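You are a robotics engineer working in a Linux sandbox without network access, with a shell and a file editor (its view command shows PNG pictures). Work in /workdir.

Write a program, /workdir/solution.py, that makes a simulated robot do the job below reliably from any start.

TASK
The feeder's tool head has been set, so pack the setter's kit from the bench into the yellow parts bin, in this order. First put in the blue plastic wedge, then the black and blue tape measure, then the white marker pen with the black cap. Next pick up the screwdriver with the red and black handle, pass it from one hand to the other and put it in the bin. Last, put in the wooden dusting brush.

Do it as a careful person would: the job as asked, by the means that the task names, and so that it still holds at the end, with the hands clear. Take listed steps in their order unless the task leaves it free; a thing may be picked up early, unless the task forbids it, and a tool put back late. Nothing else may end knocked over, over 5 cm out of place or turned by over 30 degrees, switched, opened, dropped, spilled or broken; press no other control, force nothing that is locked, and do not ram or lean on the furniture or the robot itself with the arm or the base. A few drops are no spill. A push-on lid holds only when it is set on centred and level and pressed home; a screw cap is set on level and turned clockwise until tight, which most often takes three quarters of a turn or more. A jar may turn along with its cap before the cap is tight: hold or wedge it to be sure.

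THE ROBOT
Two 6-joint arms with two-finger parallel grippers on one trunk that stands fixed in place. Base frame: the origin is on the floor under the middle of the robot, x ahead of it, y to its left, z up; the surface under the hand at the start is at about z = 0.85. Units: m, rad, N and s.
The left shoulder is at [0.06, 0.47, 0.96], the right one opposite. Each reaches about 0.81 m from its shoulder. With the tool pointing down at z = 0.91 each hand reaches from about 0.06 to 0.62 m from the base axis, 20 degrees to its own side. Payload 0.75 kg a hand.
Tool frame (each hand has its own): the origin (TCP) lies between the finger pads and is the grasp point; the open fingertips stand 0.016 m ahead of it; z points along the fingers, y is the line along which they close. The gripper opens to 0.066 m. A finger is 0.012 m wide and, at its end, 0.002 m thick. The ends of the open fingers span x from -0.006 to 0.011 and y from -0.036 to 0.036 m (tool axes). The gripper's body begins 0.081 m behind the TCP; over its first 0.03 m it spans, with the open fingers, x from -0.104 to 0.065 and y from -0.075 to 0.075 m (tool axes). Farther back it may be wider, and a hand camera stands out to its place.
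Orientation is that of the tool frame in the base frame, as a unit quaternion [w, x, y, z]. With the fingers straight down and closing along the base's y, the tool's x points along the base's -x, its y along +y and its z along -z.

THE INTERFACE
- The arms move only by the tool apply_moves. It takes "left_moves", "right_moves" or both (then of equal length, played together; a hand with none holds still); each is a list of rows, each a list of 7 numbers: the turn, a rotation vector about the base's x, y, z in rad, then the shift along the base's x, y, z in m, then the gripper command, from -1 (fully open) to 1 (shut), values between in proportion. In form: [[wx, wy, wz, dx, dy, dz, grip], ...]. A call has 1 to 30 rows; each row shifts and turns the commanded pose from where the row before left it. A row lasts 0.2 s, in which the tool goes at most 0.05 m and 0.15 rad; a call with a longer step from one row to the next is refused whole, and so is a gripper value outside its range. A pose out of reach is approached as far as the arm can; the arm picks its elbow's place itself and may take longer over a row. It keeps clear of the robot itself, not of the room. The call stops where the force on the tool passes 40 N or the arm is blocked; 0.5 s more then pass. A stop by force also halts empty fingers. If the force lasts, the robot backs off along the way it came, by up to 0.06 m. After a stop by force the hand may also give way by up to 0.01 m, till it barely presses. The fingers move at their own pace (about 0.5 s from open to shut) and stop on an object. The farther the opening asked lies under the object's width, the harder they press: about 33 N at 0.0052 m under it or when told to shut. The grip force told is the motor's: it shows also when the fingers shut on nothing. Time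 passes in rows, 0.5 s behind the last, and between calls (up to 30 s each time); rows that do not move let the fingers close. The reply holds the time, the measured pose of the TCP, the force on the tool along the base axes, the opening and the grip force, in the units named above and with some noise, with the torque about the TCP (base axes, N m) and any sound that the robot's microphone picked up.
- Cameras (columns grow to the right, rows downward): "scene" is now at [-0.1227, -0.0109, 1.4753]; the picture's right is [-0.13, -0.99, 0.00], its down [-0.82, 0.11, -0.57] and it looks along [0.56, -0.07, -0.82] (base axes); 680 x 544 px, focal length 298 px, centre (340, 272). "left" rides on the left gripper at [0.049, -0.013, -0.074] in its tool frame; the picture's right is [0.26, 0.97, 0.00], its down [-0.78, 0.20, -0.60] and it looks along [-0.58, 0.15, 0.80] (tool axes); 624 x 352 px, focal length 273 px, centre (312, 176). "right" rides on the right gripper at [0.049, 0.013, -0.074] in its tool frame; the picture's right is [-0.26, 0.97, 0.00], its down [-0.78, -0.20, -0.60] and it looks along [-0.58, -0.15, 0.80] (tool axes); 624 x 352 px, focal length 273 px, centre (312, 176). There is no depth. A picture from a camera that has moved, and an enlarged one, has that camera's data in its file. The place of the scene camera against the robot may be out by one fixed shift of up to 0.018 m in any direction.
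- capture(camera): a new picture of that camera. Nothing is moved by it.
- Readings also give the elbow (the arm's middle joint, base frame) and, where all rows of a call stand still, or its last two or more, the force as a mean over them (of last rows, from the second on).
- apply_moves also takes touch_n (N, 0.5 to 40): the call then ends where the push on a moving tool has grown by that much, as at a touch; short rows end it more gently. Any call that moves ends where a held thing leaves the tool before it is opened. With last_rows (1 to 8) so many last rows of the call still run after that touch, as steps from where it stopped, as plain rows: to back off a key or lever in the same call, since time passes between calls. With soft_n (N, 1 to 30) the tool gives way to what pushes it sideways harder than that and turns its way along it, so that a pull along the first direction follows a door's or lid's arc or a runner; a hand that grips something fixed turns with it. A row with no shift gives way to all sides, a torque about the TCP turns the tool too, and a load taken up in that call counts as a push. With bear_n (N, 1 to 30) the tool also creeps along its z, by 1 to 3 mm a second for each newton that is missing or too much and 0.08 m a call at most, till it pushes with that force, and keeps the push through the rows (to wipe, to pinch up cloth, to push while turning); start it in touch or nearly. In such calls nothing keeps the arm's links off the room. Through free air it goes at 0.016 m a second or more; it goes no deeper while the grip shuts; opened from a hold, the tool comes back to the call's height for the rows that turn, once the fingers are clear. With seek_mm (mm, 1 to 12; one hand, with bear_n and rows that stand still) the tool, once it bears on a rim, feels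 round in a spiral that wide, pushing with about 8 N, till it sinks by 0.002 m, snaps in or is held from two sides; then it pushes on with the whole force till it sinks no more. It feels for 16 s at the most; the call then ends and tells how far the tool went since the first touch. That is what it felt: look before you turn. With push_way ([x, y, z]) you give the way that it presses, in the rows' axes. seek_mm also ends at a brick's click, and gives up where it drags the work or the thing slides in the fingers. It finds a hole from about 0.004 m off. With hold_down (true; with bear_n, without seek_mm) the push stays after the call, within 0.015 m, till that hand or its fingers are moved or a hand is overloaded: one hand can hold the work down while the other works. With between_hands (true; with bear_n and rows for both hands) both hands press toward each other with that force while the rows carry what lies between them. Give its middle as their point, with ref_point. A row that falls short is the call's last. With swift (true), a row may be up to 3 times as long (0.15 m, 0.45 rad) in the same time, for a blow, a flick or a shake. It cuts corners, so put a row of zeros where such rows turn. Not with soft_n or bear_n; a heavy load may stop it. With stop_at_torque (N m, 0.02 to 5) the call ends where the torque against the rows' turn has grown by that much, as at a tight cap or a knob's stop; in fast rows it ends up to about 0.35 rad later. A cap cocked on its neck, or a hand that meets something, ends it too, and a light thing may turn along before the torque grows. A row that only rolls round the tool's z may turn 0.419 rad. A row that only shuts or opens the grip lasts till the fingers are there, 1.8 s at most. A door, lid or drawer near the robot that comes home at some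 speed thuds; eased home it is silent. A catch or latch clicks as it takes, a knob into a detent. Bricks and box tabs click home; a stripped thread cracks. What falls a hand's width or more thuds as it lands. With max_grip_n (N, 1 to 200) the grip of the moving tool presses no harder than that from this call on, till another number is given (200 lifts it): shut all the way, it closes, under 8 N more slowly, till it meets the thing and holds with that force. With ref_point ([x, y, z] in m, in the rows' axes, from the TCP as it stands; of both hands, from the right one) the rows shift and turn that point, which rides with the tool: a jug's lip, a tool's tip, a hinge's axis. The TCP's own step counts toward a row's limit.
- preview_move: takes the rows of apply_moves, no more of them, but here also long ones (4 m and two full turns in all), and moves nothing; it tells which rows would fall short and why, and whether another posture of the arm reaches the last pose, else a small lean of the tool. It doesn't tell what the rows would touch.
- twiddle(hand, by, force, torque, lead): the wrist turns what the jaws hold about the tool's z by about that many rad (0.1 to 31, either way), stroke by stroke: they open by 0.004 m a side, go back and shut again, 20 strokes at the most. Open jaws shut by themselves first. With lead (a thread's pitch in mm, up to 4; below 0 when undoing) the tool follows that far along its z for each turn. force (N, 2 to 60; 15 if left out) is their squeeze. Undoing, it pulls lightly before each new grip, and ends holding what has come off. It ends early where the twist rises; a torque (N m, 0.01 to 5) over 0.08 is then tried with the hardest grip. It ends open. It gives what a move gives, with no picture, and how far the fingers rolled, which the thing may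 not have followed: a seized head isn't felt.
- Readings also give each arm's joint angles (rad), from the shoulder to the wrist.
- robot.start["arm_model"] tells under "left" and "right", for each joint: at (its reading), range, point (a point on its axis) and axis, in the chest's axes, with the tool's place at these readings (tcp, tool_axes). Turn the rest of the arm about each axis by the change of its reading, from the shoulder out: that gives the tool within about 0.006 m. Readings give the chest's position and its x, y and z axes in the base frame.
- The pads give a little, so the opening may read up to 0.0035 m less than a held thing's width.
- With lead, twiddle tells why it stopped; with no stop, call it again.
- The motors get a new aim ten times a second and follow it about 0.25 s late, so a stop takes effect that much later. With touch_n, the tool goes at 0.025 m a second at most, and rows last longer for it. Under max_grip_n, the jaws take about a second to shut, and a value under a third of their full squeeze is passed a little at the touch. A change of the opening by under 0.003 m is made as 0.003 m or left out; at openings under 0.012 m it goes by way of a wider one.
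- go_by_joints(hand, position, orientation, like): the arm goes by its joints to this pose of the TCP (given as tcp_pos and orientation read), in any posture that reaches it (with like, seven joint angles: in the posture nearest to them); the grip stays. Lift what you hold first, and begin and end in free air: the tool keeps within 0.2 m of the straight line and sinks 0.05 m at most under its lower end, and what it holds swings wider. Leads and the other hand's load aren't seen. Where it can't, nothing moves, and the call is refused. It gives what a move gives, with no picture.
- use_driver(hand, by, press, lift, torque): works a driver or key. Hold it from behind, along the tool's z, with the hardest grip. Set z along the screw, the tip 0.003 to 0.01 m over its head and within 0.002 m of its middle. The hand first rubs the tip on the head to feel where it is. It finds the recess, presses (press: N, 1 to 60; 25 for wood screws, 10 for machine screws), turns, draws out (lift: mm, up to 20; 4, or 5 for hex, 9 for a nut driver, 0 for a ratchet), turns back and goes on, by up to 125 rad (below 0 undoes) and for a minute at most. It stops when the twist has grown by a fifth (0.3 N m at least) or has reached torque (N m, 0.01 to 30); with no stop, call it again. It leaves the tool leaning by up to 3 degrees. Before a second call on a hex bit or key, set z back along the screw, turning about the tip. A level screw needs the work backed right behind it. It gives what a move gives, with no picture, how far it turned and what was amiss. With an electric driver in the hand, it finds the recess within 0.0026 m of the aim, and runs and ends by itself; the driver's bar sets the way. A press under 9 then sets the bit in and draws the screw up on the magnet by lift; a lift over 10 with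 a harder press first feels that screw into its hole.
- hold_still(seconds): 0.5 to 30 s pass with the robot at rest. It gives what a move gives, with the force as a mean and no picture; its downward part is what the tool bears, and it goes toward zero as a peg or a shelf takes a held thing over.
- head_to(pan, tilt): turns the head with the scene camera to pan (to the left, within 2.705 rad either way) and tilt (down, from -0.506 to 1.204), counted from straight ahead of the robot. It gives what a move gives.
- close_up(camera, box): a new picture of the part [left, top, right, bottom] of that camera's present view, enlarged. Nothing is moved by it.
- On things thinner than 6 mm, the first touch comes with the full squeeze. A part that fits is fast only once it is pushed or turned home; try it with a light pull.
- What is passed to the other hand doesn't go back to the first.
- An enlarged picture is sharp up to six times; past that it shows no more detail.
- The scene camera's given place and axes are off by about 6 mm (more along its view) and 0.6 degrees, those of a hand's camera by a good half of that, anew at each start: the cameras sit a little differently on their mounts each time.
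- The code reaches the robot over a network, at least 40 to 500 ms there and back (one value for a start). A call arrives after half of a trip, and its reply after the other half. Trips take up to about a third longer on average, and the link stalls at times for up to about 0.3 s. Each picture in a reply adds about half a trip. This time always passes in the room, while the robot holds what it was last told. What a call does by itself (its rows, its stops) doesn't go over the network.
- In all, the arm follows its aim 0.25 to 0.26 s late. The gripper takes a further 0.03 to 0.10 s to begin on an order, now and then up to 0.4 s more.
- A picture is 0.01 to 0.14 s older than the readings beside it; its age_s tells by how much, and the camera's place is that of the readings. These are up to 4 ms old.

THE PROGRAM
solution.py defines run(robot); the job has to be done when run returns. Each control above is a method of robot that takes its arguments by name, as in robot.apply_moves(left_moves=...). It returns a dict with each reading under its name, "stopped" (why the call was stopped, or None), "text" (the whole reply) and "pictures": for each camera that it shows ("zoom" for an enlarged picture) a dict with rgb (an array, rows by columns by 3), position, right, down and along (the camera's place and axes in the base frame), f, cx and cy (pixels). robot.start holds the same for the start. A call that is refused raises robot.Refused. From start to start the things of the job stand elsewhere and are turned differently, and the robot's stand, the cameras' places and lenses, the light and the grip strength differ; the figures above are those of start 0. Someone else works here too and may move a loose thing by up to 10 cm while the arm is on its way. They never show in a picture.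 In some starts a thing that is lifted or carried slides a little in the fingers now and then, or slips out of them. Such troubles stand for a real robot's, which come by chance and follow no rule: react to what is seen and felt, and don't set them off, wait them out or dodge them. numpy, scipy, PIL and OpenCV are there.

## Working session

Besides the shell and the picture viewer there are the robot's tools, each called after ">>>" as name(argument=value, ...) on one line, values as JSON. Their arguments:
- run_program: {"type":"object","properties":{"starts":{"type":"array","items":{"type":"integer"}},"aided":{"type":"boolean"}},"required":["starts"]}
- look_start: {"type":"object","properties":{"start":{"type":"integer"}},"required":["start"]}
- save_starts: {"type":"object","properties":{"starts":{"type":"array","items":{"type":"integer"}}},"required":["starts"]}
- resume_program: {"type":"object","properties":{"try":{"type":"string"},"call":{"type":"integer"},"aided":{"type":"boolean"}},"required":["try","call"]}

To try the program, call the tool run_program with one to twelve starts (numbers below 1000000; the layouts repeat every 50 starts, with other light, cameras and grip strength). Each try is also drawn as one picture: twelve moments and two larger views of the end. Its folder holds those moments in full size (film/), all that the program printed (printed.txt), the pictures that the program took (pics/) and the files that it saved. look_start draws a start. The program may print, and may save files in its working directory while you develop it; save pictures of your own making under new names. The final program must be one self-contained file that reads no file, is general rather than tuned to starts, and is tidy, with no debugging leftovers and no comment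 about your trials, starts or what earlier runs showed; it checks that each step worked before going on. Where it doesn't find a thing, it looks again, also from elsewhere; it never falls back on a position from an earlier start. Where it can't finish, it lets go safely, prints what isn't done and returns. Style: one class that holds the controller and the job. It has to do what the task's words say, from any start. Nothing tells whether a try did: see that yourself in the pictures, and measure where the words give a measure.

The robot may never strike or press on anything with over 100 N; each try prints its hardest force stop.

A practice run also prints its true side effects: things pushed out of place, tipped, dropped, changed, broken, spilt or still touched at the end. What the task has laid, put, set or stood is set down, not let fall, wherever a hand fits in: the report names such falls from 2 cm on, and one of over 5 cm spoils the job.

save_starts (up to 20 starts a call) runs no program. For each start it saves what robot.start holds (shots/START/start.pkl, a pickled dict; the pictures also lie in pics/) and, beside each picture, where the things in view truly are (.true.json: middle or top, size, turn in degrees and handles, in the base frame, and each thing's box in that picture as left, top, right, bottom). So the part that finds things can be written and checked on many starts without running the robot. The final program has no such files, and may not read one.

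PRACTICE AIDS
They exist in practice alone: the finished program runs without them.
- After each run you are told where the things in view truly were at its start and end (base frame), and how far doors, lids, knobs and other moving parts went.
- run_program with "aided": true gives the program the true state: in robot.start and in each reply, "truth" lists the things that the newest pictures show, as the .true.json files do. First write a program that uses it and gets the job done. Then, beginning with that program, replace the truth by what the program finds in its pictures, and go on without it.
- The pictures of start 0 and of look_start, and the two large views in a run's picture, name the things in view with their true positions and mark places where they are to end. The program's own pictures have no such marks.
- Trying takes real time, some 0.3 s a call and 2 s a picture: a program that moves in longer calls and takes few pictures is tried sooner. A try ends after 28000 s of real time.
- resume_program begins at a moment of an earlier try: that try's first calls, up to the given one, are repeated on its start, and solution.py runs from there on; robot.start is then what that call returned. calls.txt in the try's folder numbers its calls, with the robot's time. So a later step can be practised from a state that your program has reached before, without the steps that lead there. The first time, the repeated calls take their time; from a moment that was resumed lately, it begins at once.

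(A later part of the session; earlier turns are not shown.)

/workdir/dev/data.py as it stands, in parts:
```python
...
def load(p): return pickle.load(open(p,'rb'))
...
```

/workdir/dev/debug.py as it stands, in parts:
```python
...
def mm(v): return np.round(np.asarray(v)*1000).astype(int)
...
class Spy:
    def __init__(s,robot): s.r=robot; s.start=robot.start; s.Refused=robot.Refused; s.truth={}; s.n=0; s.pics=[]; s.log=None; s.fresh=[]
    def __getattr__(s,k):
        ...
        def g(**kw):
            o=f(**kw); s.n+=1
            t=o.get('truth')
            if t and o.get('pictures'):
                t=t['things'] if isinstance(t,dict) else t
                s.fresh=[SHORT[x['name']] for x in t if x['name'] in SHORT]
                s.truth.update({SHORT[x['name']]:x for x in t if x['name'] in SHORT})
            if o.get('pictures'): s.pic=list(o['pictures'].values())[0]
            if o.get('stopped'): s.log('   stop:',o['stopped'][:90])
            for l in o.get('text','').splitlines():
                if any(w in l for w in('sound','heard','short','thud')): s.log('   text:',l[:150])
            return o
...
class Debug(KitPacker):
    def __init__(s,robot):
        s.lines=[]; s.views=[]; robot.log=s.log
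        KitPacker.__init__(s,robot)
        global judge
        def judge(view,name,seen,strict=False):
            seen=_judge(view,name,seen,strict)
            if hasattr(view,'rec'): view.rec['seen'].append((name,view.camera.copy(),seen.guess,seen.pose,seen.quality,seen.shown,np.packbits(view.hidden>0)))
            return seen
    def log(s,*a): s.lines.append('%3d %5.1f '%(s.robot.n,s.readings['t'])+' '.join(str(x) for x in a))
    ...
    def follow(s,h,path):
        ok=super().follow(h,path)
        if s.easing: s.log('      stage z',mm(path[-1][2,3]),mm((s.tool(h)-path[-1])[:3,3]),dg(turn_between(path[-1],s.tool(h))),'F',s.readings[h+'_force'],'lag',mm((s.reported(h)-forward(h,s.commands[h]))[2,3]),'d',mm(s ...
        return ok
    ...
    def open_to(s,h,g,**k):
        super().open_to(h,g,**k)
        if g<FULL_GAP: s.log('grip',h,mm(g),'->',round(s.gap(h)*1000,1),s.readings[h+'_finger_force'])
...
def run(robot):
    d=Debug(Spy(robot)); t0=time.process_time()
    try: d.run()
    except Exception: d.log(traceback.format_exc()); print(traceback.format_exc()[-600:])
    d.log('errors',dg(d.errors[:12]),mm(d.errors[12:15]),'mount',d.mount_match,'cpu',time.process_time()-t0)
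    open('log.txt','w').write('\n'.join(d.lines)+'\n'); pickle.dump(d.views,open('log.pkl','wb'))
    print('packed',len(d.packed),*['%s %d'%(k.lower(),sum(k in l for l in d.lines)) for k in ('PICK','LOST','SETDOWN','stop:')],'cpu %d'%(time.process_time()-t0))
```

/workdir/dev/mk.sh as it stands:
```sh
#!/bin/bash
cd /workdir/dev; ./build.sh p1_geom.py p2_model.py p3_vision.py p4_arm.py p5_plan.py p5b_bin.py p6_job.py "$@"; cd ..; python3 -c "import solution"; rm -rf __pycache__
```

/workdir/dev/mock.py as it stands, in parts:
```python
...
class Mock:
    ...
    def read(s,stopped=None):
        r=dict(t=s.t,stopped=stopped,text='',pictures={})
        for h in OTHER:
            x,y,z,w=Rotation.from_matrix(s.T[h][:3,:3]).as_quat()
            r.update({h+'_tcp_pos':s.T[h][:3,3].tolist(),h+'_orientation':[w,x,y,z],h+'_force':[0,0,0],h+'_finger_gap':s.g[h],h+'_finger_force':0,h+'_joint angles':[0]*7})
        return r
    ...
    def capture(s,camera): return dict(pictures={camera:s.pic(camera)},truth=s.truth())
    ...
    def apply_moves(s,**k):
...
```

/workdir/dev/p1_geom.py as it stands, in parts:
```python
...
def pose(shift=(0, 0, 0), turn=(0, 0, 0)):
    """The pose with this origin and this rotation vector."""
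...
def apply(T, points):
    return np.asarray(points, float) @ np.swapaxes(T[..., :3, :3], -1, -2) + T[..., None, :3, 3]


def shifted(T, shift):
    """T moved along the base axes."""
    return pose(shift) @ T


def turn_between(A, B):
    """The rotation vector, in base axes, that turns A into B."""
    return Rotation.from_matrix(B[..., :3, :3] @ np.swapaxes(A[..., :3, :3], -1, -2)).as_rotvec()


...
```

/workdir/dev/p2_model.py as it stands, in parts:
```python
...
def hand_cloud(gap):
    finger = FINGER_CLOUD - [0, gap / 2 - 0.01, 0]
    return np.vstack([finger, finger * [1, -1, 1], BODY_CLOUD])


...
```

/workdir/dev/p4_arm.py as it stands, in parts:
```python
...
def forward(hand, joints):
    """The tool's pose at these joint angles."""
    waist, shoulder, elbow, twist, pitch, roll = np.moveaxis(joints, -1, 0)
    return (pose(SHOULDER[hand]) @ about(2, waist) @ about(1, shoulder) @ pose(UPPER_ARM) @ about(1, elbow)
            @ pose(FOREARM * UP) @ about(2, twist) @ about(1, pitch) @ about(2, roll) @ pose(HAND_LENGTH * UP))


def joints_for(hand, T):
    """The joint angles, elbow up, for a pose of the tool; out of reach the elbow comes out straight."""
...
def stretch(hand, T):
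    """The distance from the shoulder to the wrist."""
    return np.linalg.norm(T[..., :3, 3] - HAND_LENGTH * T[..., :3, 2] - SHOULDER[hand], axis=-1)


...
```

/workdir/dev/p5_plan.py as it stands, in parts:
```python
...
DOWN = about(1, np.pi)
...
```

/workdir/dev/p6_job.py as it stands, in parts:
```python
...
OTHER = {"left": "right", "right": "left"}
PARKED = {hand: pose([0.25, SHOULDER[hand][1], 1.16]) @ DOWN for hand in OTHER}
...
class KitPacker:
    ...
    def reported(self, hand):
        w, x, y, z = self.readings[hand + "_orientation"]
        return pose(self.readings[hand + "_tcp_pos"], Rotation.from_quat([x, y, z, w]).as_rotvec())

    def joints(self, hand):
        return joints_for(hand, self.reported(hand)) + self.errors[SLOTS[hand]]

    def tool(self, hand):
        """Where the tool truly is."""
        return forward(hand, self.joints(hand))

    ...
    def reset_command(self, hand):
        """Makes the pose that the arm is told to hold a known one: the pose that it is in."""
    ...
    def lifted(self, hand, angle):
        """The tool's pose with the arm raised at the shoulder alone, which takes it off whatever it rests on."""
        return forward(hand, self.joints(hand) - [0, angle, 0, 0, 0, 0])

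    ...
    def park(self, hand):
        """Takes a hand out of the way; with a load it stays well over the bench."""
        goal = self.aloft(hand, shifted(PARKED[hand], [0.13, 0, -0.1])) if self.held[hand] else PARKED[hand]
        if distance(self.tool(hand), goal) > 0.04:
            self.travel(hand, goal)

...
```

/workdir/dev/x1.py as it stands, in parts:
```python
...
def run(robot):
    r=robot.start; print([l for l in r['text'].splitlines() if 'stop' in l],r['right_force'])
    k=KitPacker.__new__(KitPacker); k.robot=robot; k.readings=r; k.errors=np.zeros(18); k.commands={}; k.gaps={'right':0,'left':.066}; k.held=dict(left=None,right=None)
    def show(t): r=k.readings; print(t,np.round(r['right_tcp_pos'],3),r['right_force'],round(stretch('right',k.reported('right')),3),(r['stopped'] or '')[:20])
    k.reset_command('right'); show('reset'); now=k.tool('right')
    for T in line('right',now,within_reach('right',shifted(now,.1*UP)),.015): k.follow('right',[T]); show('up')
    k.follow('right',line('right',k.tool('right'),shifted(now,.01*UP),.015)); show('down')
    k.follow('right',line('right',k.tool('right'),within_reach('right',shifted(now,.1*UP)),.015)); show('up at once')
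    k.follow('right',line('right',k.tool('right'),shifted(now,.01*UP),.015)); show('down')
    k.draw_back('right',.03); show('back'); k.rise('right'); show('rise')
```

```bash
cd /workdir/dev; python3 - <<'E'
s=open('debug.py').read()
s=s.replace("s.log=None; s.fresh=[]","s.log=None; s.fresh=[]; s.calls=[]")
s=s.replace("            t=o.get('truth')\n","            s.calls.append((k,kw,{a:b for a,b in o.items() if a not in('pictures','truth')},{h:c.copy() for h,c in s.owner.commands.items()}))\n            t=o.get('truth')\n")
s=s.replace("robot.log=s.log","robot.log=s.log; robot.owner=s")
s=s.replace("pickle.dump(d.views,open('log.pkl','wb'))","pickle.dump(d.views,open('log.pkl','wb')); pickle.dump(d.robot.calls,open('calls.pkl','wb'))")
open('debug.py','w').write(s)
E
./mk.sh debug.py
```

```text
(no output)
```

>>> run_program(starts=[31], aided=true)

```text
start 31: the program ran to its end; ended at 571 s after 387 calls; force stops 0; side effects: cross screwdriver was let fall 3 cm into its place; picture: runs/032_start31/film.png
truly, at the start (base frame, m): pile wedge middle [0.471, 0.193, 0.861], turned -179.0 degrees; parts bin middle [0.527, -0.006, 0.912], turned -66.0 degrees; tape measure middle [0.319, -0.18, 0.883], turned -63.0 degrees; marker pen middle [0.326, 0.31, 0.859], turned 95.0 degrees; cross screwdriver middle [0.511, -0.241, 0.865], turned -85.0 degrees; dusting brush middle [0.55, 0.321, 0.873], turned 35.0 degrees
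truly, at the end (base frame, m): pile wedge middle [0.552, 0.009, 0.865], turned 162.0 degrees; parts bin middle [0.527, -0.006, 0.912], turned -66.0 degrees; tape measure middle [0.468, -0.048, 0.887], turned -17.0 degrees; marker pen middle [0.587, 0.0, 0.875], turned 66.0 degrees; cross screwdriver middle [0.498, -0.016, 0.875], turned 162.0 degrees; dusting brush middle [0.518, 0.01, 0.897], turned -176.0 degrees
packed 5 pick 8 lost 0 setdown 2 stop: 0 cpu 88
```

```bash
cd /workdir/dev; cat > t_txt.py <<'E'
import sys,glob,pickle,re,collections
C=collections.defaultdict(list)
for d in [x for a in sys.argv[1:] for x in sorted(glob.glob('/workdir/runs/%s_start*'%a))]:
    for i,(k,kw,o,c) in enumerate(pickle.load(open(d+'/calls.pkl','rb'))):
        for l in o.get('text','').splitlines():
            C[re.sub(r'left|right','H',re.sub(r'-?\d+\.?\d*','#',l))[:260]].append((d[-7:],i+1))
for t,v in sorted(C.items(),key=lambda x:-len(x[1])):
    if len(v)<int(100*len(sys.argv)): print(len(v),t,v[:6])
    else: print(len(v),t[:80])
E
python3 t_txt.py 032; cd ..; grep -h 'out of reach\|short of\|fell short' runs/*/printed.txt | head -5 | cut -c1-400
```

```text
606 H_tcp_pos: [#, #, #]
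606 H_orientation: [#, #, #, #]
606 H_force: [#, #, #]
606 H_torque: [#, #, #]
606 H_finger_gap: #
606 H_finger_force: #
606 H_joint angles: [#, #, #, #, #, #, #]
606 H_elbow: [#, #, #]
303 t: #
303 chest position: [#, #, #]
303 chest axes: [[#, #, #], [#, #, #], [#, #, #]]
303 head pan, tilt: [#, #]
300 H joints allow a turn about the tool's z of: [#, #]
94 H_mean force: [#, #, #] [('start31', 9), ('start31', 9), ('start31', 18), ('start31', 18), ('start31', 24), ('start31', 24)]
58 taken [('start31', 6), ('start31', 11), ('start31', 14), ('start31', 17), ('start31', 21), ('start31', 23)]
26 # times; it has an f, cx and cy of its own [('start31', 7), ('start31', 8), ('start31', 20), ('start31', 61), ('start31', 78), ('start31', 98)]
```

```bash
cd /workdir/dev; python3 - <<'E'
import pickle,numpy as np
from p6_job import *
np.set_printoptions(precision=3,suppress=True,linewidth=200)
V=pickle.load(open('/workdir/runs/031_start31/log.pkl','rb'))
for i in (45,46,54,59):
    print(i,V[i]['joints'],V[i]['tools']['left'][:3,3],V[i]['tools']['left'][:3,2],stretch('left',V[i]['tools']['left']), joints_for('right',V[i]['tools']['right']))
    L,R=V[i]['tools']['left'],V[i]['tools']['right']
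    print('   hands',cKDTree(apply(R,hand_cloud(.026))).query(apply(L,hand_cloud(.066)))[0].min())
st=pickle.load(open('/workdir/shots/0/start.pkl','rb')) if __import__('os').path.exists('/workdir/shots/0/start.pkl') else None
if st: print([j['range'] for j in st['arm_model']['left']['joints']] if 'joints' in st['arm_model']['left'] else st['arm_model']['left'])
E
cat > x4.py <<'E'
from debug import *
#---8<---
def _run(s):
    R=s.robot
    def show(tag):
        o=s.readings
        extra=[l for l in o['text'].splitlines() if not l.startswith(('left_','right_','t:','chest','head','left joints','right joints'))]
        s.log(tag,mm(o['left_tcp_pos']),mm(o['right_tcp_pos']),o['left_force'],o['stopped'],extra)
    def mv(tag,row,n,hand='left'):
        s.readings=R.apply_moves(**{hand+'_moves':[list(map(float,row))+[-1.]]*n}); show(tag)
    show('start')
    # hands toward each other
    for k in range(8): mv('toward %d'%k,[0,0,0,0,-.01,0],2)
    mv('back',[0,0,0,0,.02,0],8)
    # toward the trunk
    mv('down',[0,0,0,0,0,-.02],8)
    for k in range(8): mv('trunk %d'%k,[0,0,0,-.015,0,0],2)
    mv('back',[0,0,0,.03,0,0],8)
    mv('up',[0,0,0,0,0,.02],8)
    # joint limit
    for k in range(8): mv('roll %d'%k,[0,0,-.1,0,0,0],4)
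    mv('back',[0,0,.12,0,0,0],15)
    s.log(s.readings['left_joint angles'])
    # reach
    mv('out',[0,0,0,.02,0,0],6)
    for k in range(14): mv('reach %d'%k,[0,0,0,.004,0,0],3)
    mv('back',[0,0,0,-.024,0,0],12)
Debug.run=_run
E
./mk.sh debug.py x4.py
```

```text
45 [-0.689  0.495  0.902 -0.303  1.172 -2.199] [0.489 0.054 1.081] [ 0.23  -0.531 -0.815] 0.5689123372559832 [ 0.009 -0.506  1.705  0.005  1.946  0.011]
   hands 0.46846261307758547
46 [-0.935  0.454  1.003  0.374  1.174  2.287] [0.462 0.05  1.072] [ 0.551 -0.166 -0.817] 0.5574016966937745 [ 0.009 -0.506  1.706  0.005  1.946  0.011]
   hands 0.4126717738608929
54 [-1.277  0.655  1.174  0.642  0.561  1.044] [ 0.321 -0.139  0.953] [ 0.52  -0.562 -0.644] 0.5354390580819557 [ 0.319  0.4    1.957  1.372  1.162 -0.727]
   hands 0.04458258835111589
59 [-1.139  0.627  1.111 -0.05   0.723  2.128] [ 0.33  -0.114  0.957] [ 0.23  -0.566 -0.792] 0.5439345879895301 [ 0.373  0.292  2.003  1.31   0.954 -0.405]
   hands 0.05716654767655912
{'at': [1.04318, 0.28606, 0.00017, 0.83479, 0.00035, 2.03121, 1.04179], 'range': [[-3.05433, 3.05433], [-1.81514, 1.22173], [0.0, 0.0], [0.03491, 3.10669], [-3.05433, 3.05433], [-1.8326, 2.19911], [-3.05433, 3.05433]], 'point': [[0.06, 0.47, -0.0481], [0.06, 0.47, 0.0], [0.06, 0.47, 0.0], [0.1314, 0.3475, 0.271], [0.2221, 0.1919, 0.358], [0.2674, 0.1141, 0.4015], [0.2668, 0.115, 0.2967]], 'axis': [[0.0, 0.0, -1.0], [0.864, 0.5035, 0.0], [0.0, 0.0, 0.0], [0.864, 0.5035, 0.0], [-0.4534, 0.778, -0.4349], [0.8641, 0.5034, -0.0004], [0.0056, -0.0089, 0.9999]], 'slides': [False, False, False, False, False, False, False], 'tcp': [0.2664, 0.1159, 0.2018], 'tool_axes': [[-1.0, 0.0006, 0.0048], [0.0007, 1.0, 0.0089], [-0.0048, 0.0089, -0.9999]]}
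```

>>> run_program(starts=[0], aided=true)

```text
start 0: the program ran to its end; ended at 67 s after 45 calls; force stops 0; side effects: none; picture: runs/033_start0/film.png
truly, at the start (base frame, m): pile wedge middle [0.396, 0.224, 0.861], turned 5.0 degrees; parts bin middle [0.402, -0.069, 0.912], turned 25.0 degrees; tape measure middle [0.366, -0.259, 0.883], turned -43.0 degrees; marker pen middle [0.26, 0.243, 0.859], turned -126.0 degrees; cross screwdriver middle [0.367, -0.378, 0.865], turned 179.0 degrees; dusting brush middle [0.535, 0.206, 0.873], turned -85.0 degrees
truly, at the end (base frame, m): pile wedge middle [0.396, 0.224, 0.861], turned 5.0 degrees; parts bin middle [0.402, -0.069, 0.912], turned 25.0 degrees; tape measure middle [0.366, -0.259, 0.883], turned -43.0 degrees; marker pen middle [0.26, 0.243, 0.859], turned -126.0 degrees; cross screwdriver middle [0.367, -0.378, 0.865], turned 179.0 degrees; dusting brush middle [0.535, 0.206, 0.873], turned -85.0 degrees
packed 0 pick 0 lost 0 setdown 0 stop: 0 cpu 0
```

```bash
cd /workdir; cut -c1-420 runs/033_start0/log.txt | sed 's/None//'
```

```text
  0   0.0 start [ 266  116 1162] [ 258 -133 1162] [0.1, 0.8, 0.4]  []
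  1   1.1 toward 0 [ 266   98 1166] [ 258 -133 1162] [-9.6, 19.7, -15.8]  []
  2   2.3 toward 1 [ 267   79 1165] [ 258 -133 1162] [-9.1, 20.1, -15.5]  []
  3   2.3    text: left hand out of reach, approached as far as the arm can: row 1 (row 1: joint 5 at its end (1 is at the shoulder); short by 0.006 m and 0.0 rad)
  3   3.4 toward 2 [ 267   74 1165] [ 258 -133 1162] [-8.4, 17.3, -13.9]  ['left hand out of reach, approached as far as the arm can: row 1 (row 1: joint 5 at its end (1 is at the shoulder); short by 0.006 m and 0.0 rad)']
  4   3.4    text: left hand out of reach, approached as far as the arm can: row 1 (row 1: joint 5 at its end (1 is at the shoulder); short by 0.007 m and 0.0 rad)
  4   4.6 toward 3 [ 266   71 1163] [ 258 -133 1162] [0.5, -1.5, 4.5]  ['left hand out of reach, approached as far as the arm can: row 1 (row 1: joint 5 at its end (1 is at the shoulder); short by 0.007 m and 0.0 rad)']
  5   4.6    text: left hand out of reach, approached as far as the arm can: row 1 (row 1: joint 5 at its end (1 is at the shoulder); short by 0.007 m and 0.0 rad)
  5   5.6 toward 4 [ 265   70 1163] [ 258 -133 1162] [-6.5, 13.2, -7.7]  ['left hand out of reach, approached as far as the arm can: row 1 (row 1: joint 5 at its end (1 is at the shoulder); short by 0.007 m and 0.0 rad)']
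  6   5.6    text: left hand out of reach, approached as far as the arm can: row 1 (row 1: joint 5 at its end (1 is at the shoulder); short by 0.008 m and 0.0 rad)
  6   6.5 toward 5 [ 265   67 1161] [ 258 -133 1162] [-7.3, 16.9, -11.8]  ['left hand out of reach, approached as far as the arm can: row 1 (row 1: joint 5 at its end (1 is at the shoulder); short by 0.008 m and 0.0 rad)']
  7   6.5    text: left hand out of reach, approached as far as the arm can: row 1 (row 1: joint 5 at its end (1 is at the shoulder); short by 0.008 m and 0.0 rad)
  7   7.5 toward 6 [ 266   65 1160] [ 258 -133 1162] [2.4, -2.3, 5.7]  ['left hand out of reach, approached as far as the arm can: row 1 (row 1: joint 5 at its end (1 is at the shoulder); short by 0.008 m and 0.0 rad)']
  8   7.5    text: left hand out of reach, approached as far as the arm can: row 1 (row 1: joint 5 at its end (1 is at the shoulder); short by 0.007 m and 0.0 rad)
  8   8.5 toward 7 [ 265   61 1156] [ 258 -133 1162] [2.8, -2.7, 5.1]  ['left hand out of reach, approached as far as the arm can: row 1 (row 1: joint 5 at its end (1 is at the shoulder); short by 0.007 m and 0.0 rad)']
  9  10.9 back [ 267  216 1154] [ 257 -133 1162] [10.0, -11.8, 10.1]  []
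 10  13.3 down [ 263  223 1001] [ 257 -133 1162] [2.5, -3.9, 5.6]  []
 11  14.5 trunk 0 [235 223 995] [ 257 -133 1162] [9.3, -11.1, 2.5]  []
 12  15.7 trunk 1 [204 222 996] [ 257 -133 1162] [7.5, -12.0, 2.4]  []
 13  16.9 trunk 2 [174 222 995] [ 257 -133 1162] [5.9, -12.4, 2.2]  []
 14  18.1 trunk 3 [144 220 996] [ 257 -133 1162] [4.7, -12.8, 0.4]  []
 15  19.2 trunk 4 [114 220 997] [ 257 -133 1162] [3.3, -13.3, 0.3]  []
 16  20.4 trunk 5 [ 84 220 998] [ 257 -133 1162] [1.9, -13.5, -0.2]  []
 17  21.7 trunk 6 [ 53 220 997] [ 257 -133 1162] [0.2, -10.5, -0.3]  []
 18  22.9 trunk 7 [ 23 224 998] [ 257 -133 1162] [2.2, 2.8, -7.6]  []
 19  25.3 back [ 259  225 1002] [ 257 -133 1162] [-7.0, 9.1, -5.0]  []
 20  27.6 up [ 263  222 1159] [ 257 -133 1162] [-7.5, 10.2, -10.1]  []
 21  29.2 roll 0 [ 262  221 1161] [ 257 -133 1162] [-8.9, 8.9, -11.8]  []
 22  30.8 roll 1 [ 262  222 1161] [ 257 -133 1162] [-8.1, 7.7, -9.9]  []
 23  32.4 roll 2 [ 263  222 1161] [ 257 -133 1162] [-8.5, 10.0, -12.0]  []
 24  34.0 roll 3 [ 263  222 1161] [ 257 -133 1162] [-7.0, 9.2, -10.5]  []
 25  35.7 roll 4 [ 263  222 1160] [ 257 -133 1162] [-8.3, 9.4, -9.9]  []
 26  37.3 roll 5 [ 263  222 1160] [ 257 -133 1162] [-8.3, 10.9, -10.7]  []
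 27  38.9 roll 6 [ 263  223 1161] [ 257 -133 1162] [-4.8, 7.5, -6.4]  []
 28  40.5 roll 7 [ 263  222 1161] [ 257 -133 1162] [-2.6, 4.4, -2.6]  []
 29  44.2 back [ 265  219 1157] [ 257 -133 1162] [5.3, -7.8, 6.8]  []
 29  44.2 [0.873, -0.052, 0.0, 1.306, 0.026, 1.913, -0.531]
 30  46.4 out [ 382  222 1160] [ 257 -133 1162] [-16.5, 11.0, -15.4]  []
 31  47.9 reach 0 [ 394  221 1159] [ 257 -133 1162] [-16.9, 11.9, -15.4]  []
 32  49.4 reach 1 [ 407  221 1160] [ 257 -133 1162] [-14.6, 9.7, -12.7]  []
 33  50.7 reach 2 [ 419  220 1160] [ 257 -133 1162] [-19.0, 12.6, -16.3]  []
 34  52.1 reach 3 [ 430  221 1159] [ 257 -133 1162] [-18.3, 12.1, -16.0]  []
 35  52.1    text: left hand out of reach, approached as far as the arm can: row 1 (row 1: joint 5 at its end (1 is at the shoulder); short by 0.004 m and 0.0 rad)
 35  53.1 reach 4 [ 431  221 1159] [ 257 -133 1162] [-18.9, 11.6, -15.6]  ['left hand out of reach, approached as far as the arm can: row 1 (row 1: joint 5 at its end (1 is at the shoulder); short by 0.004 m and 0.0 rad)']
 36  53.1    text: left hand out of reach, approached as far as the arm can: row 2 (row 2: joint 5 at its end (1 is at the shoulder); short by 0.005 m and 0.0 rad)
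 36  54.3 reach 5 [ 435  221 1158] [ 257 -133 1162] [-17.3, 10.0, -14.0]  ['left hand out of reach, approached as far as the arm can: row 2 (row 2: joint 5 at its end (1 is at the shoulder); short by 0.005 m and 0.0 rad)']
 37  54.3    text: left hand out of reach, approached as far as the arm can: row 2 (row 2: joint 5 at its end (1 is at the shoulder); short by 0.005 m and 0.0 rad)
 37  55.5 reach 6 [ 437  223 1157] [ 257 -133 1162] [-8.9, 5.5, -3.6]  ['left hand out of reach, approached as far as the arm can: row 2 (row 2: joint 5 at its end (1 is at the shoulder); short by 0.005 m and 0.0 rad)']
 38  55.5    text: left hand out of reach, approached as far as the arm can: row 2 (row 2: joint 5 at its end (1 is at the shoulder); short by 0.005 m and 0.0 rad)
 38  56.7 reach 7 [ 440  222 1156] [ 257 -133 1162] [-17.3, 9.3, -12.9]  ['left hand out of reach, approached as far as the arm can: row 2 (row 2: joint 5 at its end (1 is at the shoulder); short by 0.005 m and 0.0 rad)']
 39  56.7    text: left hand out of reach, approached as far as the arm can: row 2 (row 2: joint 5 at its end (1 is at the shoulder); short by 0.005 m and 0.0 rad)
 39  57.9 reach 8 [ 445  222 1149] [ 257 -133 1162] [10.0, -7.4, 10.0]  ['left hand out of reach, approached as far as the arm can: row 2 (row 2: joint 5 at its end (1 is at the shoulder); short by 0.005 m and 0.0 rad)']
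 40  57.9    text: left hand out of reach, approached as far as the arm can: row 2 (row 2: joint 5 at its end (1 is at the shoulder); short by 0.005 m and 0.0 rad)
 40  59.0 reach 9 [ 446  224 1153] [ 257 -133 1162] [-17.3, 10.0, -12.8]  ['left hand out of reach, approached as far as the arm can: row 2 (row 2: joint 5 at its end (1 is at the shoulder); short by 0.005 m and 0.0 rad)']
 41  59.0    text: left hand out of reach, approached as far as the arm can: row 2 (row 2: joint 5 at its end (1 is at the shoulder); short by 0.005 m and 0.0 rad)
 41  60.2 reach 10 [ 448  224 1152] [ 257 -133 1162] [-11.2, 6.5, -6.4]  ['left hand out of reach, approached as far as the arm can: row 2 (row 2: joint 5 at its end (1 is at the shoulder); short by 0.005 m and 0.0 rad)']
 42  60.2    text: left hand out of reach, approached as far as the arm can: row 2 (row 2: joint 5 at its end (1 is at the shoulder); short by 0.005 m and 0.0 rad)
 42  61.4 reach 11 [ 452  225 1150] [ 257 -133 1162] [-15.5, 8.1, -10.2]  ['left hand out of reach, approached as far as the arm can: row 2 (row 2: joint 5 at its end (1 is at the shoulder); short by 0.005 m and 0.0 rad)']
 43  61.4    text: left hand out of reach, approached as far as the arm can: row 2 (row 2: joint 5 at its end (1 is at the shoulder); short by 0.005 m and 0.0 rad)
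 43  62.6 reach 12 [ 456  225 1149] [ 257 -133 1162] [-12.2, 7.5, -7.3]  ['left hand out of reach, approached as far as the arm can: row 2 (row 2: joint 5 at its end (1 is at the shoulder); short by 0.005 m and 0.0 rad)']
 44  62.6    text: left hand out of reach, approached as far as the arm can: row 2 (row 2: joint 5 at its end (1 is at the shoulder); short by 0.005 m and 0.0 rad)
 44  63.8 reach 13 [ 458  227 1148] [ 257 -133 1162] [0.0, -0.7, 3.6]  ['left hand out of reach, approached as far as the arm can: row 2 (row 2: joint 5 at its end (1 is at the shoulder); short by 0.005 m and 0.0 rad)']
 45  67.0 back [ 173  225 1146] [ 257 -133 1162] [6.0, -10.9, 8.2]  []
 45  67.0 errors [0. 0. 0. 0. 0. 0. 0. 0. 0. 0. 0. 0.] [0 0 0] mount {'left': 0.7, 'right': 0.7} cpu 0.14952207100000003
```

```bash
cd /workdir/dev; cat > x4.py <<'E'
from debug import *
#---8<---
def _run(s):
    R=s.robot
    def show(tag):
        o=s.readings
        extra=[l for l in o['text'].splitlines() if not l.startswith(('left_','right_','t:','chest','head','left joints','right joints'))]
        s.log(tag,'L',mm(o['left_tcp_pos']),'lag',mm((s.reported('left')-forward('left',s.commands['left']))[:3,3]),'%.1f'%np.linalg.norm(o['left_force']),o['left_force'],'R lag',mm((s.reported('right')-forward('right',s.commands['right']))[:3,3]),o['right_force'],o['stopped'],extra)
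    for h in OTHER: s.reset_command(h); s.park(h)
    s.follow('right',[shifted(PARKED['right'],[.2,0,-.1])]); s.follow('right',[shifted(s.tool('right'),[0,0,.02])])
    for el in (0.50,0.46,0.42):
        q=np.array([-.75,.75,el,0,1.0,0])
        s.follow('left',forward('left',np.linspace(s.joints('left'),q+[0,.03,-.04,0,0,0],10))); show('at d=%d'%mm(stretch('left',s.tool('left'))))
        for k in range(9):
            q=s.commands['left']+[0,-.009,.007,0,0,0]; A,B=forward('left',s.commands['left']),forward('left',q); s.commands['left']=q
            s.readings=R.apply_moves(left_moves=[[*map(float,turn_between(A,B)),*map(float,(B-A)[:3,3]),-1.]]); show(' step')
            if s.readings['stopped']: break
            if np.linalg.norm(s.readings['left_force'])>37:
                R.capture(camera='left'); time.sleep(2); s.readings=R.apply_moves(left_moves=[[0.]*6+[-1.]]*2); show('  still')
                if s.readings['stopped']: break
        s.reset_command('left'); show('reset')
Debug.run=_run
E
./mk.sh debug.py x4.py
```

```text
(no output)
```

>>> run_program(starts=[31], aided=true)

```text
start 31: the program ran to its end; ended at 43 s after 41 calls; force stops 0; side effects: none; picture: runs/034_start31/film.png
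truly, at the start (base frame, m): pile wedge middle [0.471, 0.193, 0.861], turned -179.0 degrees; parts bin middle [0.527, -0.006, 0.912], turned -66.0 degrees; tape measure middle [0.319, -0.18, 0.883], turned -63.0 degrees; marker pen middle [0.326, 0.31, 0.859], turned 95.0 degrees; cross screwdriver middle [0.511, -0.241, 0.865], turned -85.0 degrees; dusting brush middle [0.55, 0.321, 0.873], turned 35.0 degrees
truly, at the end (base frame, m): pile wedge middle [0.471, 0.193, 0.861], turned -179.0 degrees; parts bin middle [0.527, -0.006, 0.912], turned -66.0 degrees; tape measure middle [0.319, -0.18, 0.883], turned -63.0 degrees; marker pen middle [0.326, 0.31, 0.859], turned 95.0 degrees; cross screwdriver middle [0.511, -0.241, 0.865], turned -85.0 degrees; dusting brush middle [0.55, 0.321, 0.873], turned 35.0 degrees; pile ticket middle [0.58, -0.45, 0.85], its own corners [[0.545, -0.385, 0.85], [0.539, -0.512, 0.85], [0.615, -0.516, 0.85], [0.621, -0.389, 0.851]], 100% lying open; ticket pad middle [0.6, -0.62, 0.855], turned -86.0 degrees; pile ticket middle [0.58, -0.3, 0.85], its own corners [[0.54, -0.238, 0.85], [0.544, -0.365, 0.85], [0.62, -0.362, 0.851], [0.616, -0.235, 0.85]], 100% lying open; make-ready sheet middle [0.755, -0.06, 0.85], its own corners [[0.689, 0.05, 0.85], [0.674, -0.16, 0.85], [0.821, -0.17, 0.85], [0.836, 0.039, 0.85]], 100% lying open; ink pad middle [0.74, -0.43, 0.858], turned -90.0 degrees; rubber stamp middle [0.7, -0.3, 0.889], turned -85.0 degrees; hex key middle [0.855, 0.115, 0.852], turned -95.0 degrees; sponge middle [0.68, 0.3, 0.866]; spanner middle [0.88, -0.06, 0.853], turned -93.0 degrees; hex key middle [0.91, 0.12, 0.852], turned -82.0 degrees
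packed 0 pick 0 lost 0 setdown 0 stop: 0 cpu 0
```

```bash
cd /workdir; cut -c1-520 runs/034_start31/log.txt | sed 's/None \[\]//; s/  */ /g' | grep -v '  stop:\|text:'
```

```text
 7 14.5 at d=600 L [ 567 -3 1102] lag [ 0 2 -14] 32.6 [-23.0, 20.9, -9.7] R lag [-1 0 -5] [-7.4, -0.6, -2.7] 
 8 15.3 step L [ 567 -4 1108] lag [ 2 0 -12] 33.7 [-22.3, 22.2, -12.1] R lag [-1 0 -5] [-7.3, 0.4, -2.1] 
 9 16.0 step L [ 567 -4 1107] lag [ 2 -1 -16] 7.6 [4.8, -3.6, 4.7] R lag [-1 0 -5] [-6.3, 0.0, -3.7] 
 10 16.8 step L [ 567 -5 1103] lag [ 3 -3 -23] 23.4 [15.5, -15.0, 9.1] R lag [-1 0 -5] [-6.1, 0.0, -2.5] 
 11 17.6 step L [ 567 -5 1100] lag [ 4 -4 -29] 22.1 [15.6, -14.6, 5.5] R lag [-1 0 -5] [-5.4, -0.4, -2.0] 
 12 18.3 step L [ 567 -5 1096] lag [ 6 -5 -36] 37.2 [25.8, -25.4, 8.5] R lag [-1 0 -5] [-5.7, 0.2, -1.6] 
 14 21.4 still L [ 566 -4 1097] lag [ 5 -5 -35] 22.7 [16.0, -15.6, 3.8] R lag [-1 0 -5] [-4.0, 0.5, -1.2] 
 15 22.3 step L [ 565 -3 1098] lag [ 5 -5 -37] 33.7 [22.8, -23.5, 8.1] R lag [-1 0 -5] [-5.0, 0.1, -2.6] 
 16 23.1 step L [ 564 -2 1102] lag [ 5 -5 -36] 10.5 [7.1, -7.2, -2.9] R lag [-1 0 -5] [-4.2, -0.3, -1.7] 
 17 23.9 step L [ 563 -1 1104] lag [ 5 -5 -37] 8.3 [-2.5, 1.5, -7.8] R lag [-1 0 -5] [-3.8, 0.4, -0.5] 
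 18 24.7 step L [ 562 0 1107] lag [ 6 -5 -37] 15.0 [10.1, -11.1, -0.2] R lag [-1 0 -5] [-4.9, 0.2, -0.8] 
 19 25.5 reset L [ 563 -1 1096] lag [ 1 -1 -11] 34.1 [-23.7, 21.4, -12.1] R lag [-1 0 -5] [-4.0, 0.4, -1.2] 
 20 26.5 at d=603 L [ 567 -4 1126] lag [ 0 -1 -13] 27.3 [-19.0, 17.0, -9.8] R lag [-1 0 -5] [-2.6, 0.3, -1.4] 
 21 27.2 step L [ 568 -5 1121] lag [ 2 -4 -22] 14.7 [-9.6, 8.6, -7.1] R lag [-1 0 -5] [-3.7, 0.5, 0.2] 
 22 28.0 step L [ 568 -4 1120] lag [ 3 -4 -26] 11.5 [-7.6, 5.4, -6.8] R lag [-1 0 -5] [-3.6, 0.3, -0.6] 
 23 28.8 step L [ 568 -4 1118] lag [ 5 -5 -31] 26.5 [18.0, -17.9, 7.5] R lag [-1 0 -5] [-3.4, -1.0, -1.3] 
 24 29.5 step L [ 569 -4 1116] lag [ 6 -6 -37] 35.1 [24.3, -23.6, 9.1] R lag [-1 0 -5] [-2.8, 0.6, -0.7] 
 25 30.3 step L [ 567 -2 1116] lag [ 6 -6 -40] 11.2 [-4.1, 3.3, -9.9] R lag [-1 0 -5] [-4.2, 0.7, -0.8] 
 26 31.1 step L [ 566 -2 1119] lag [ 6 -6 -39] 11.3 [-3.2, 2.6, -10.5] R lag [-1 0 -5] [-2.7, -0.3, 0.3] 
 27 31.8 step L [ 565 0 1125] lag [ 6 -6 -36] 36.2 [24.9, -24.1, 10.6] R lag [-1 0 -6] [-3.7, -0.5, -1.2] 
 28 32.6 step L [ 564 0 1127] lag [ 7 -6 -38] 23.9 [16.6, -16.5, 4.7] R lag [-1 0 -6] [-2.5, 0.4, -0.6] 
 29 33.4 step L [ 563 1 1132] lag [ 7 -7 -35] 32.1 [22.4, -21.0, 9.3] R lag [-1 0 -6] [-2.6, 0.4, -0.1] 
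 30 34.2 reset L [ 564 1 1124] lag [ 1 -1 -8] 7.4 [2.2, -2.5, 6.6] R lag [-1 0 -6] [-2.5, 0.8, 0.0] 
 31 35.2 at d=603 L [ 569 -4 1132] lag [ 1 -1 -19] 22.8 [-15.7, 14.5, -7.8] R lag [-1 0 -6] [-2.3, -0.1, -0.9] 
 32 35.9 step L [ 570 -5 1134] lag [ 3 -3 -20] 4.9 [-3.6, 2.9, -1.5] R lag [-1 0 -6] [-2.9, 0.1, 0.4] 
 33 36.7 step L [ 569 -4 1136] lag [ 4 -3 -21] 18.5 [11.6, -11.7, 8.5] R lag [ 0 0 -6] [-1.7, 0.3, 0.0] 
 34 37.5 step L [ 569 -4 1132] lag [ 5 -4 -28] 23.3 [16.8, -14.4, 7.3] R lag [ 0 0 -6] [-2.4, 0.6, -0.5] 
 35 38.7 step L [ 569 -4 1128] lag [ 6 -5 -35] 25.1 [18.2, -16.4, 5.4] R lag [ 0 0 -6] [-3.0, 0.9, -0.2] 
 36 39.5 step L [ 568 -3 1129] lag [ 7 -6 -37] 10.2 [-3.0, 3.8, -9.0] R lag [ 0 0 -6] [-1.6, -0.5, -0.3] 
 37 40.3 step L [ 568 -3 1132] lag [ 7 -6 -38] 26.0 [18.4, -17.8, 4.8] R lag [ 0 0 -6] [-2.1, 0.5, 0.0] 
 38 41.0 step L [ 567 -2 1133] lag [ 8 -7 -40] 9.0 [5.8, -5.5, -4.2] R lag [ 0 0 -6] [-1.6, -0.4, -0.6] 
 39 41.8 step L [ 566 0 1139] lag [ 8 -7 -37] 20.0 [14.4, -13.6, 2.9] R lag [ 0 0 -6] [-2.7, 0.3, -0.8] 
 40 42.6 step L [ 564 1 1143] lag [ 7 -6 -36] 34.0 [24.6, -20.8, 11.0] R lag [ 0 0 -6] [-1.3, -0.5, -0.1] 
 41 43.4 reset L [ 565 0 1131] lag [ 1 -1 -12] 31.7 [-22.0, 18.9, -12.9] R lag [ 0 0 -6] [-1.8, 0.6, 0.4] 
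 41 43.4 errors [0. 0. 0. 0. 0. 0. 0. 0. 0. 0. 0. 0.] [0 0 0] mount {'left': 0.7, 'right': 0.7} cpu 0.23396626200000004
```

```bash
cd /workdir/dev; cat > x4.py <<'E'
from debug import *
#---8<---
def _run(s):
    R=s.robot
    def show(tag):
        o=s.readings
        extra=[l for l in o['text'].splitlines() if not l.startswith(('left_','right_','t:','chest','head','left joints','right joints'))]
        s.log(tag,'L',mm(o['left_tcp_pos']),'lag',mm((s.reported('left')-forward('left',s.commands['left']))[:3,3]),'%.1f'%np.linalg.norm(o['left_force']),o['left_force'],'R',mm(o['right_tcp_pos'][2]),'lag',mm((s.reported('right')-forward('right',s.commands['right']))[:3,3]),o['right_force'],o['stopped'],extra)
    def step(h,d,n=1):
        s.commands[h]=joints_for(h,shifted(forward(h,s.commands[h]),np.multiply(d,n)))
        s.readings=R.apply_moves(**{h+'_moves':[[0.,0.,0.,*map(float,d),1.]]*n})
    for h in OTHER: s.reset_command(h); s.park(h); s.open_to(h,0)
    s.follow('right',[shifted(PARKED['right'],[.25,0,-.15])]); s.follow('right',[s.lifted('right',.03)])
    for size in (.004,.0015):
        s.follow('left',[pose([.33,.52,.95])@DOWN]); s.follow('left',[pose([.33,.52,.87])@DOWN]); show('down')
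        for k in range(60):
            F=np.linalg.norm(s.readings['left_force'])
            step('left',[0,0,-size if F>33 else -.008])
            if F>30: show(' step')
            if s.readings['stopped']: break
            if F>38:
                R.capture(camera='left'); time.sleep(2); step('left',[0,0,0],2); show('  still')
                if s.readings['stopped']: break
        step('left',[0,0,0],2); show('  still')
        step('right',[0,0,.005],2); show('right up'); step('right',[0,0,.005],2); show('right up')
        s.reset_command('left'); s.reset_command('right'); s.follow('right',[s.lifted('right',.03)]); show('reset')
    s.follow('left',[pose([.33,.52,.95])@DOWN])
Debug.run=_run
E
./mk.sh debug.py x4.py
```

```text
(no output)
```

>>> run_program(starts=[31], aided=true)

```text
start 31: the program ran to its end; ended at 35 s after 29 calls; force stops 2, the hardest at 51 N; side effects: none; picture: runs/035_start31/film.png
truly, at the start (base frame, m): pile wedge middle [0.471, 0.193, 0.861], turned -179.0 degrees; parts bin middle [0.527, -0.006, 0.912], turned -66.0 degrees; tape measure middle [0.319, -0.18, 0.883], turned -63.0 degrees; marker pen middle [0.326, 0.31, 0.859], turned 95.0 degrees; cross screwdriver middle [0.511, -0.241, 0.865], turned -85.0 degrees; dusting brush middle [0.55, 0.321, 0.873], turned 35.0 degrees
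truly, at the end (base frame, m): pile wedge middle [0.471, 0.193, 0.861], turned -179.0 degrees; parts bin middle [0.527, -0.006, 0.912], turned -66.0 degrees; tape measure middle [0.319, -0.18, 0.883], turned -63.0 degrees; marker pen middle [0.326, 0.31, 0.859], turned 95.0 degrees; cross screwdriver middle [0.511, -0.241, 0.865], turned -85.0 degrees; dusting brush middle [0.55, 0.321, 0.873], turned 35.0 degrees; pile ticket middle [0.58, -0.45, 0.85], its own corners [[0.545, -0.385, 0.85], [0.539, -0.512, 0.85], [0.615, -0.516, 0.85], [0.621, -0.389, 0.851]], 100% lying open; ticket pad middle [0.6, -0.62, 0.855], turned -86.0 degrees; pile ticket middle [0.58, -0.3, 0.85], its own corners [[0.54, -0.238, 0.85], [0.544, -0.365, 0.85], [0.62, -0.362, 0.851], [0.616, -0.235, 0.85]], 100% lying open; wiping cloth middle [0.617, 0.548, 0.851], its own corners [[0.511, 0.668, 0.851], [0.514, 0.431, 0.851], [0.715, 0.431, 0.851], [0.712, 0.668, 0.851]], 100% lying open; ink pad middle [0.74, -0.43, 0.858], turned -90.0 degrees; rubber stamp middle [0.7, -0.3, 0.889], turned -85.0 degrees; sponge middle [0.68, 0.3, 0.866]; oil bottle middle [0.77, 0.5, 0.921], turned -90.0 degrees; lid middle [0.77, 0.5, 0.988], turned -90.0 degrees; masking tape middle [0.86, -0.56, 0.862], turned -90.0 degrees
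packed 0 pick 0 lost 0 setdown 0 stop: 2 cpu 0
```

```bash
cd /workdir; cut -c1-620 runs/035_start31/log.txt | sed 's/None \[\]//; s/  */ /g; s/None ..left_mean.*//' | grep -v ' stop:\|text:'
```

```text
 3 5.0 grip left 0 -> 0.0 19.2
 6 10.5 grip right 0 -> 0.0 19.1
 10 16.8 down L [331 520 872] lag [ 1 -1 2] 7.2 [3.1, -0.4, 6.5] R 1025 lag [ 2 -1 -19] [11.4, -0.1, -0.4] 
 13 19.5 still L [331 520 866] lag [ 1 0 12] 7.1 [1.0, -1.2, 6.9] R 1026 lag [ 2 -1 -18] [-2.3, -0.8, -3.3] None ['stops so far: 1, the hardest at 48 N']
 14 20.5 right up L [331 520 866] lag [ 1 0 12] 6.6 [0.2, -1.2, 6.5] R 1033 lag [ 2 0 -21] [-10.0, 1.3, -8.0] None ['stops so far: 1, the hardest at 48 N']
 15 21.4 right up L [331 520 866] lag [ 1 0 12] 6.0 [1.0, -0.6, 5.9] R 1044 lag [ 2 0 -20] [-10.9, 0.0, -7.2] None ['stops so far: 1, the hardest at 48 N']
 18 23.9 reset L [331 520 866] lag [0 0 0] 7.4 [-1.5, -0.5, 7.2] R 1055 lag [ 3 -1 -20] [9.5, -0.6, -1.6] None ['stops so far: 1, the hardest at 48 N']
 20 26.4 down L [330 520 872] lag [0 0 2] 7.4 [2.8, -1.6, 6.7] R 1056 lag [ 3 0 -18] [13.3, 0.2, 2.5] None ['stops so far: 1, the hardest at 48 N']
 23 29.2 still L [329 520 866] lag [ 0 0 12] 6.8 [1.0, -0.6, 6.7] R 1057 lag [ 3 -1 -18] [-4.1, -0.5, -3.2] None ['stops so far: 2, the hardest at 51 N']
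 24 30.2 right up L [329 520 866] lag [ 0 0 12] 6.5 [-0.3, -0.5, 6.5] R 1064 lag [ 2 0 -21] [-10.2, 1.5, -8.0] None ['stops so far: 2, the hardest at 51 N']
 25 31.1 right up L [329 520 866] lag [ 0 0 12] 6.4 [0.4, -0.5, 6.4] R 1075 lag [ 1 0 -20] [-11.2, 0.5, -9.3] None ['stops so far: 2, the hardest at 51 N']
 28 33.5 reset L [329 520 866] lag [0 0 0] 8.7 [-0.7, 0.0, 8.7] R 1086 lag [ 4 0 -20] [4.9, -1.0, -6.5] None ['stops so far: 2, the hardest at 51 N']
 29 34.6 errors [0. 0. 0. 0. 0. 0. 0. 0. 0. 0. 0. 0.] [0 0 0] mount {'left': 0.7, 'right': 0.7} cpu 0.16774954499999994
```

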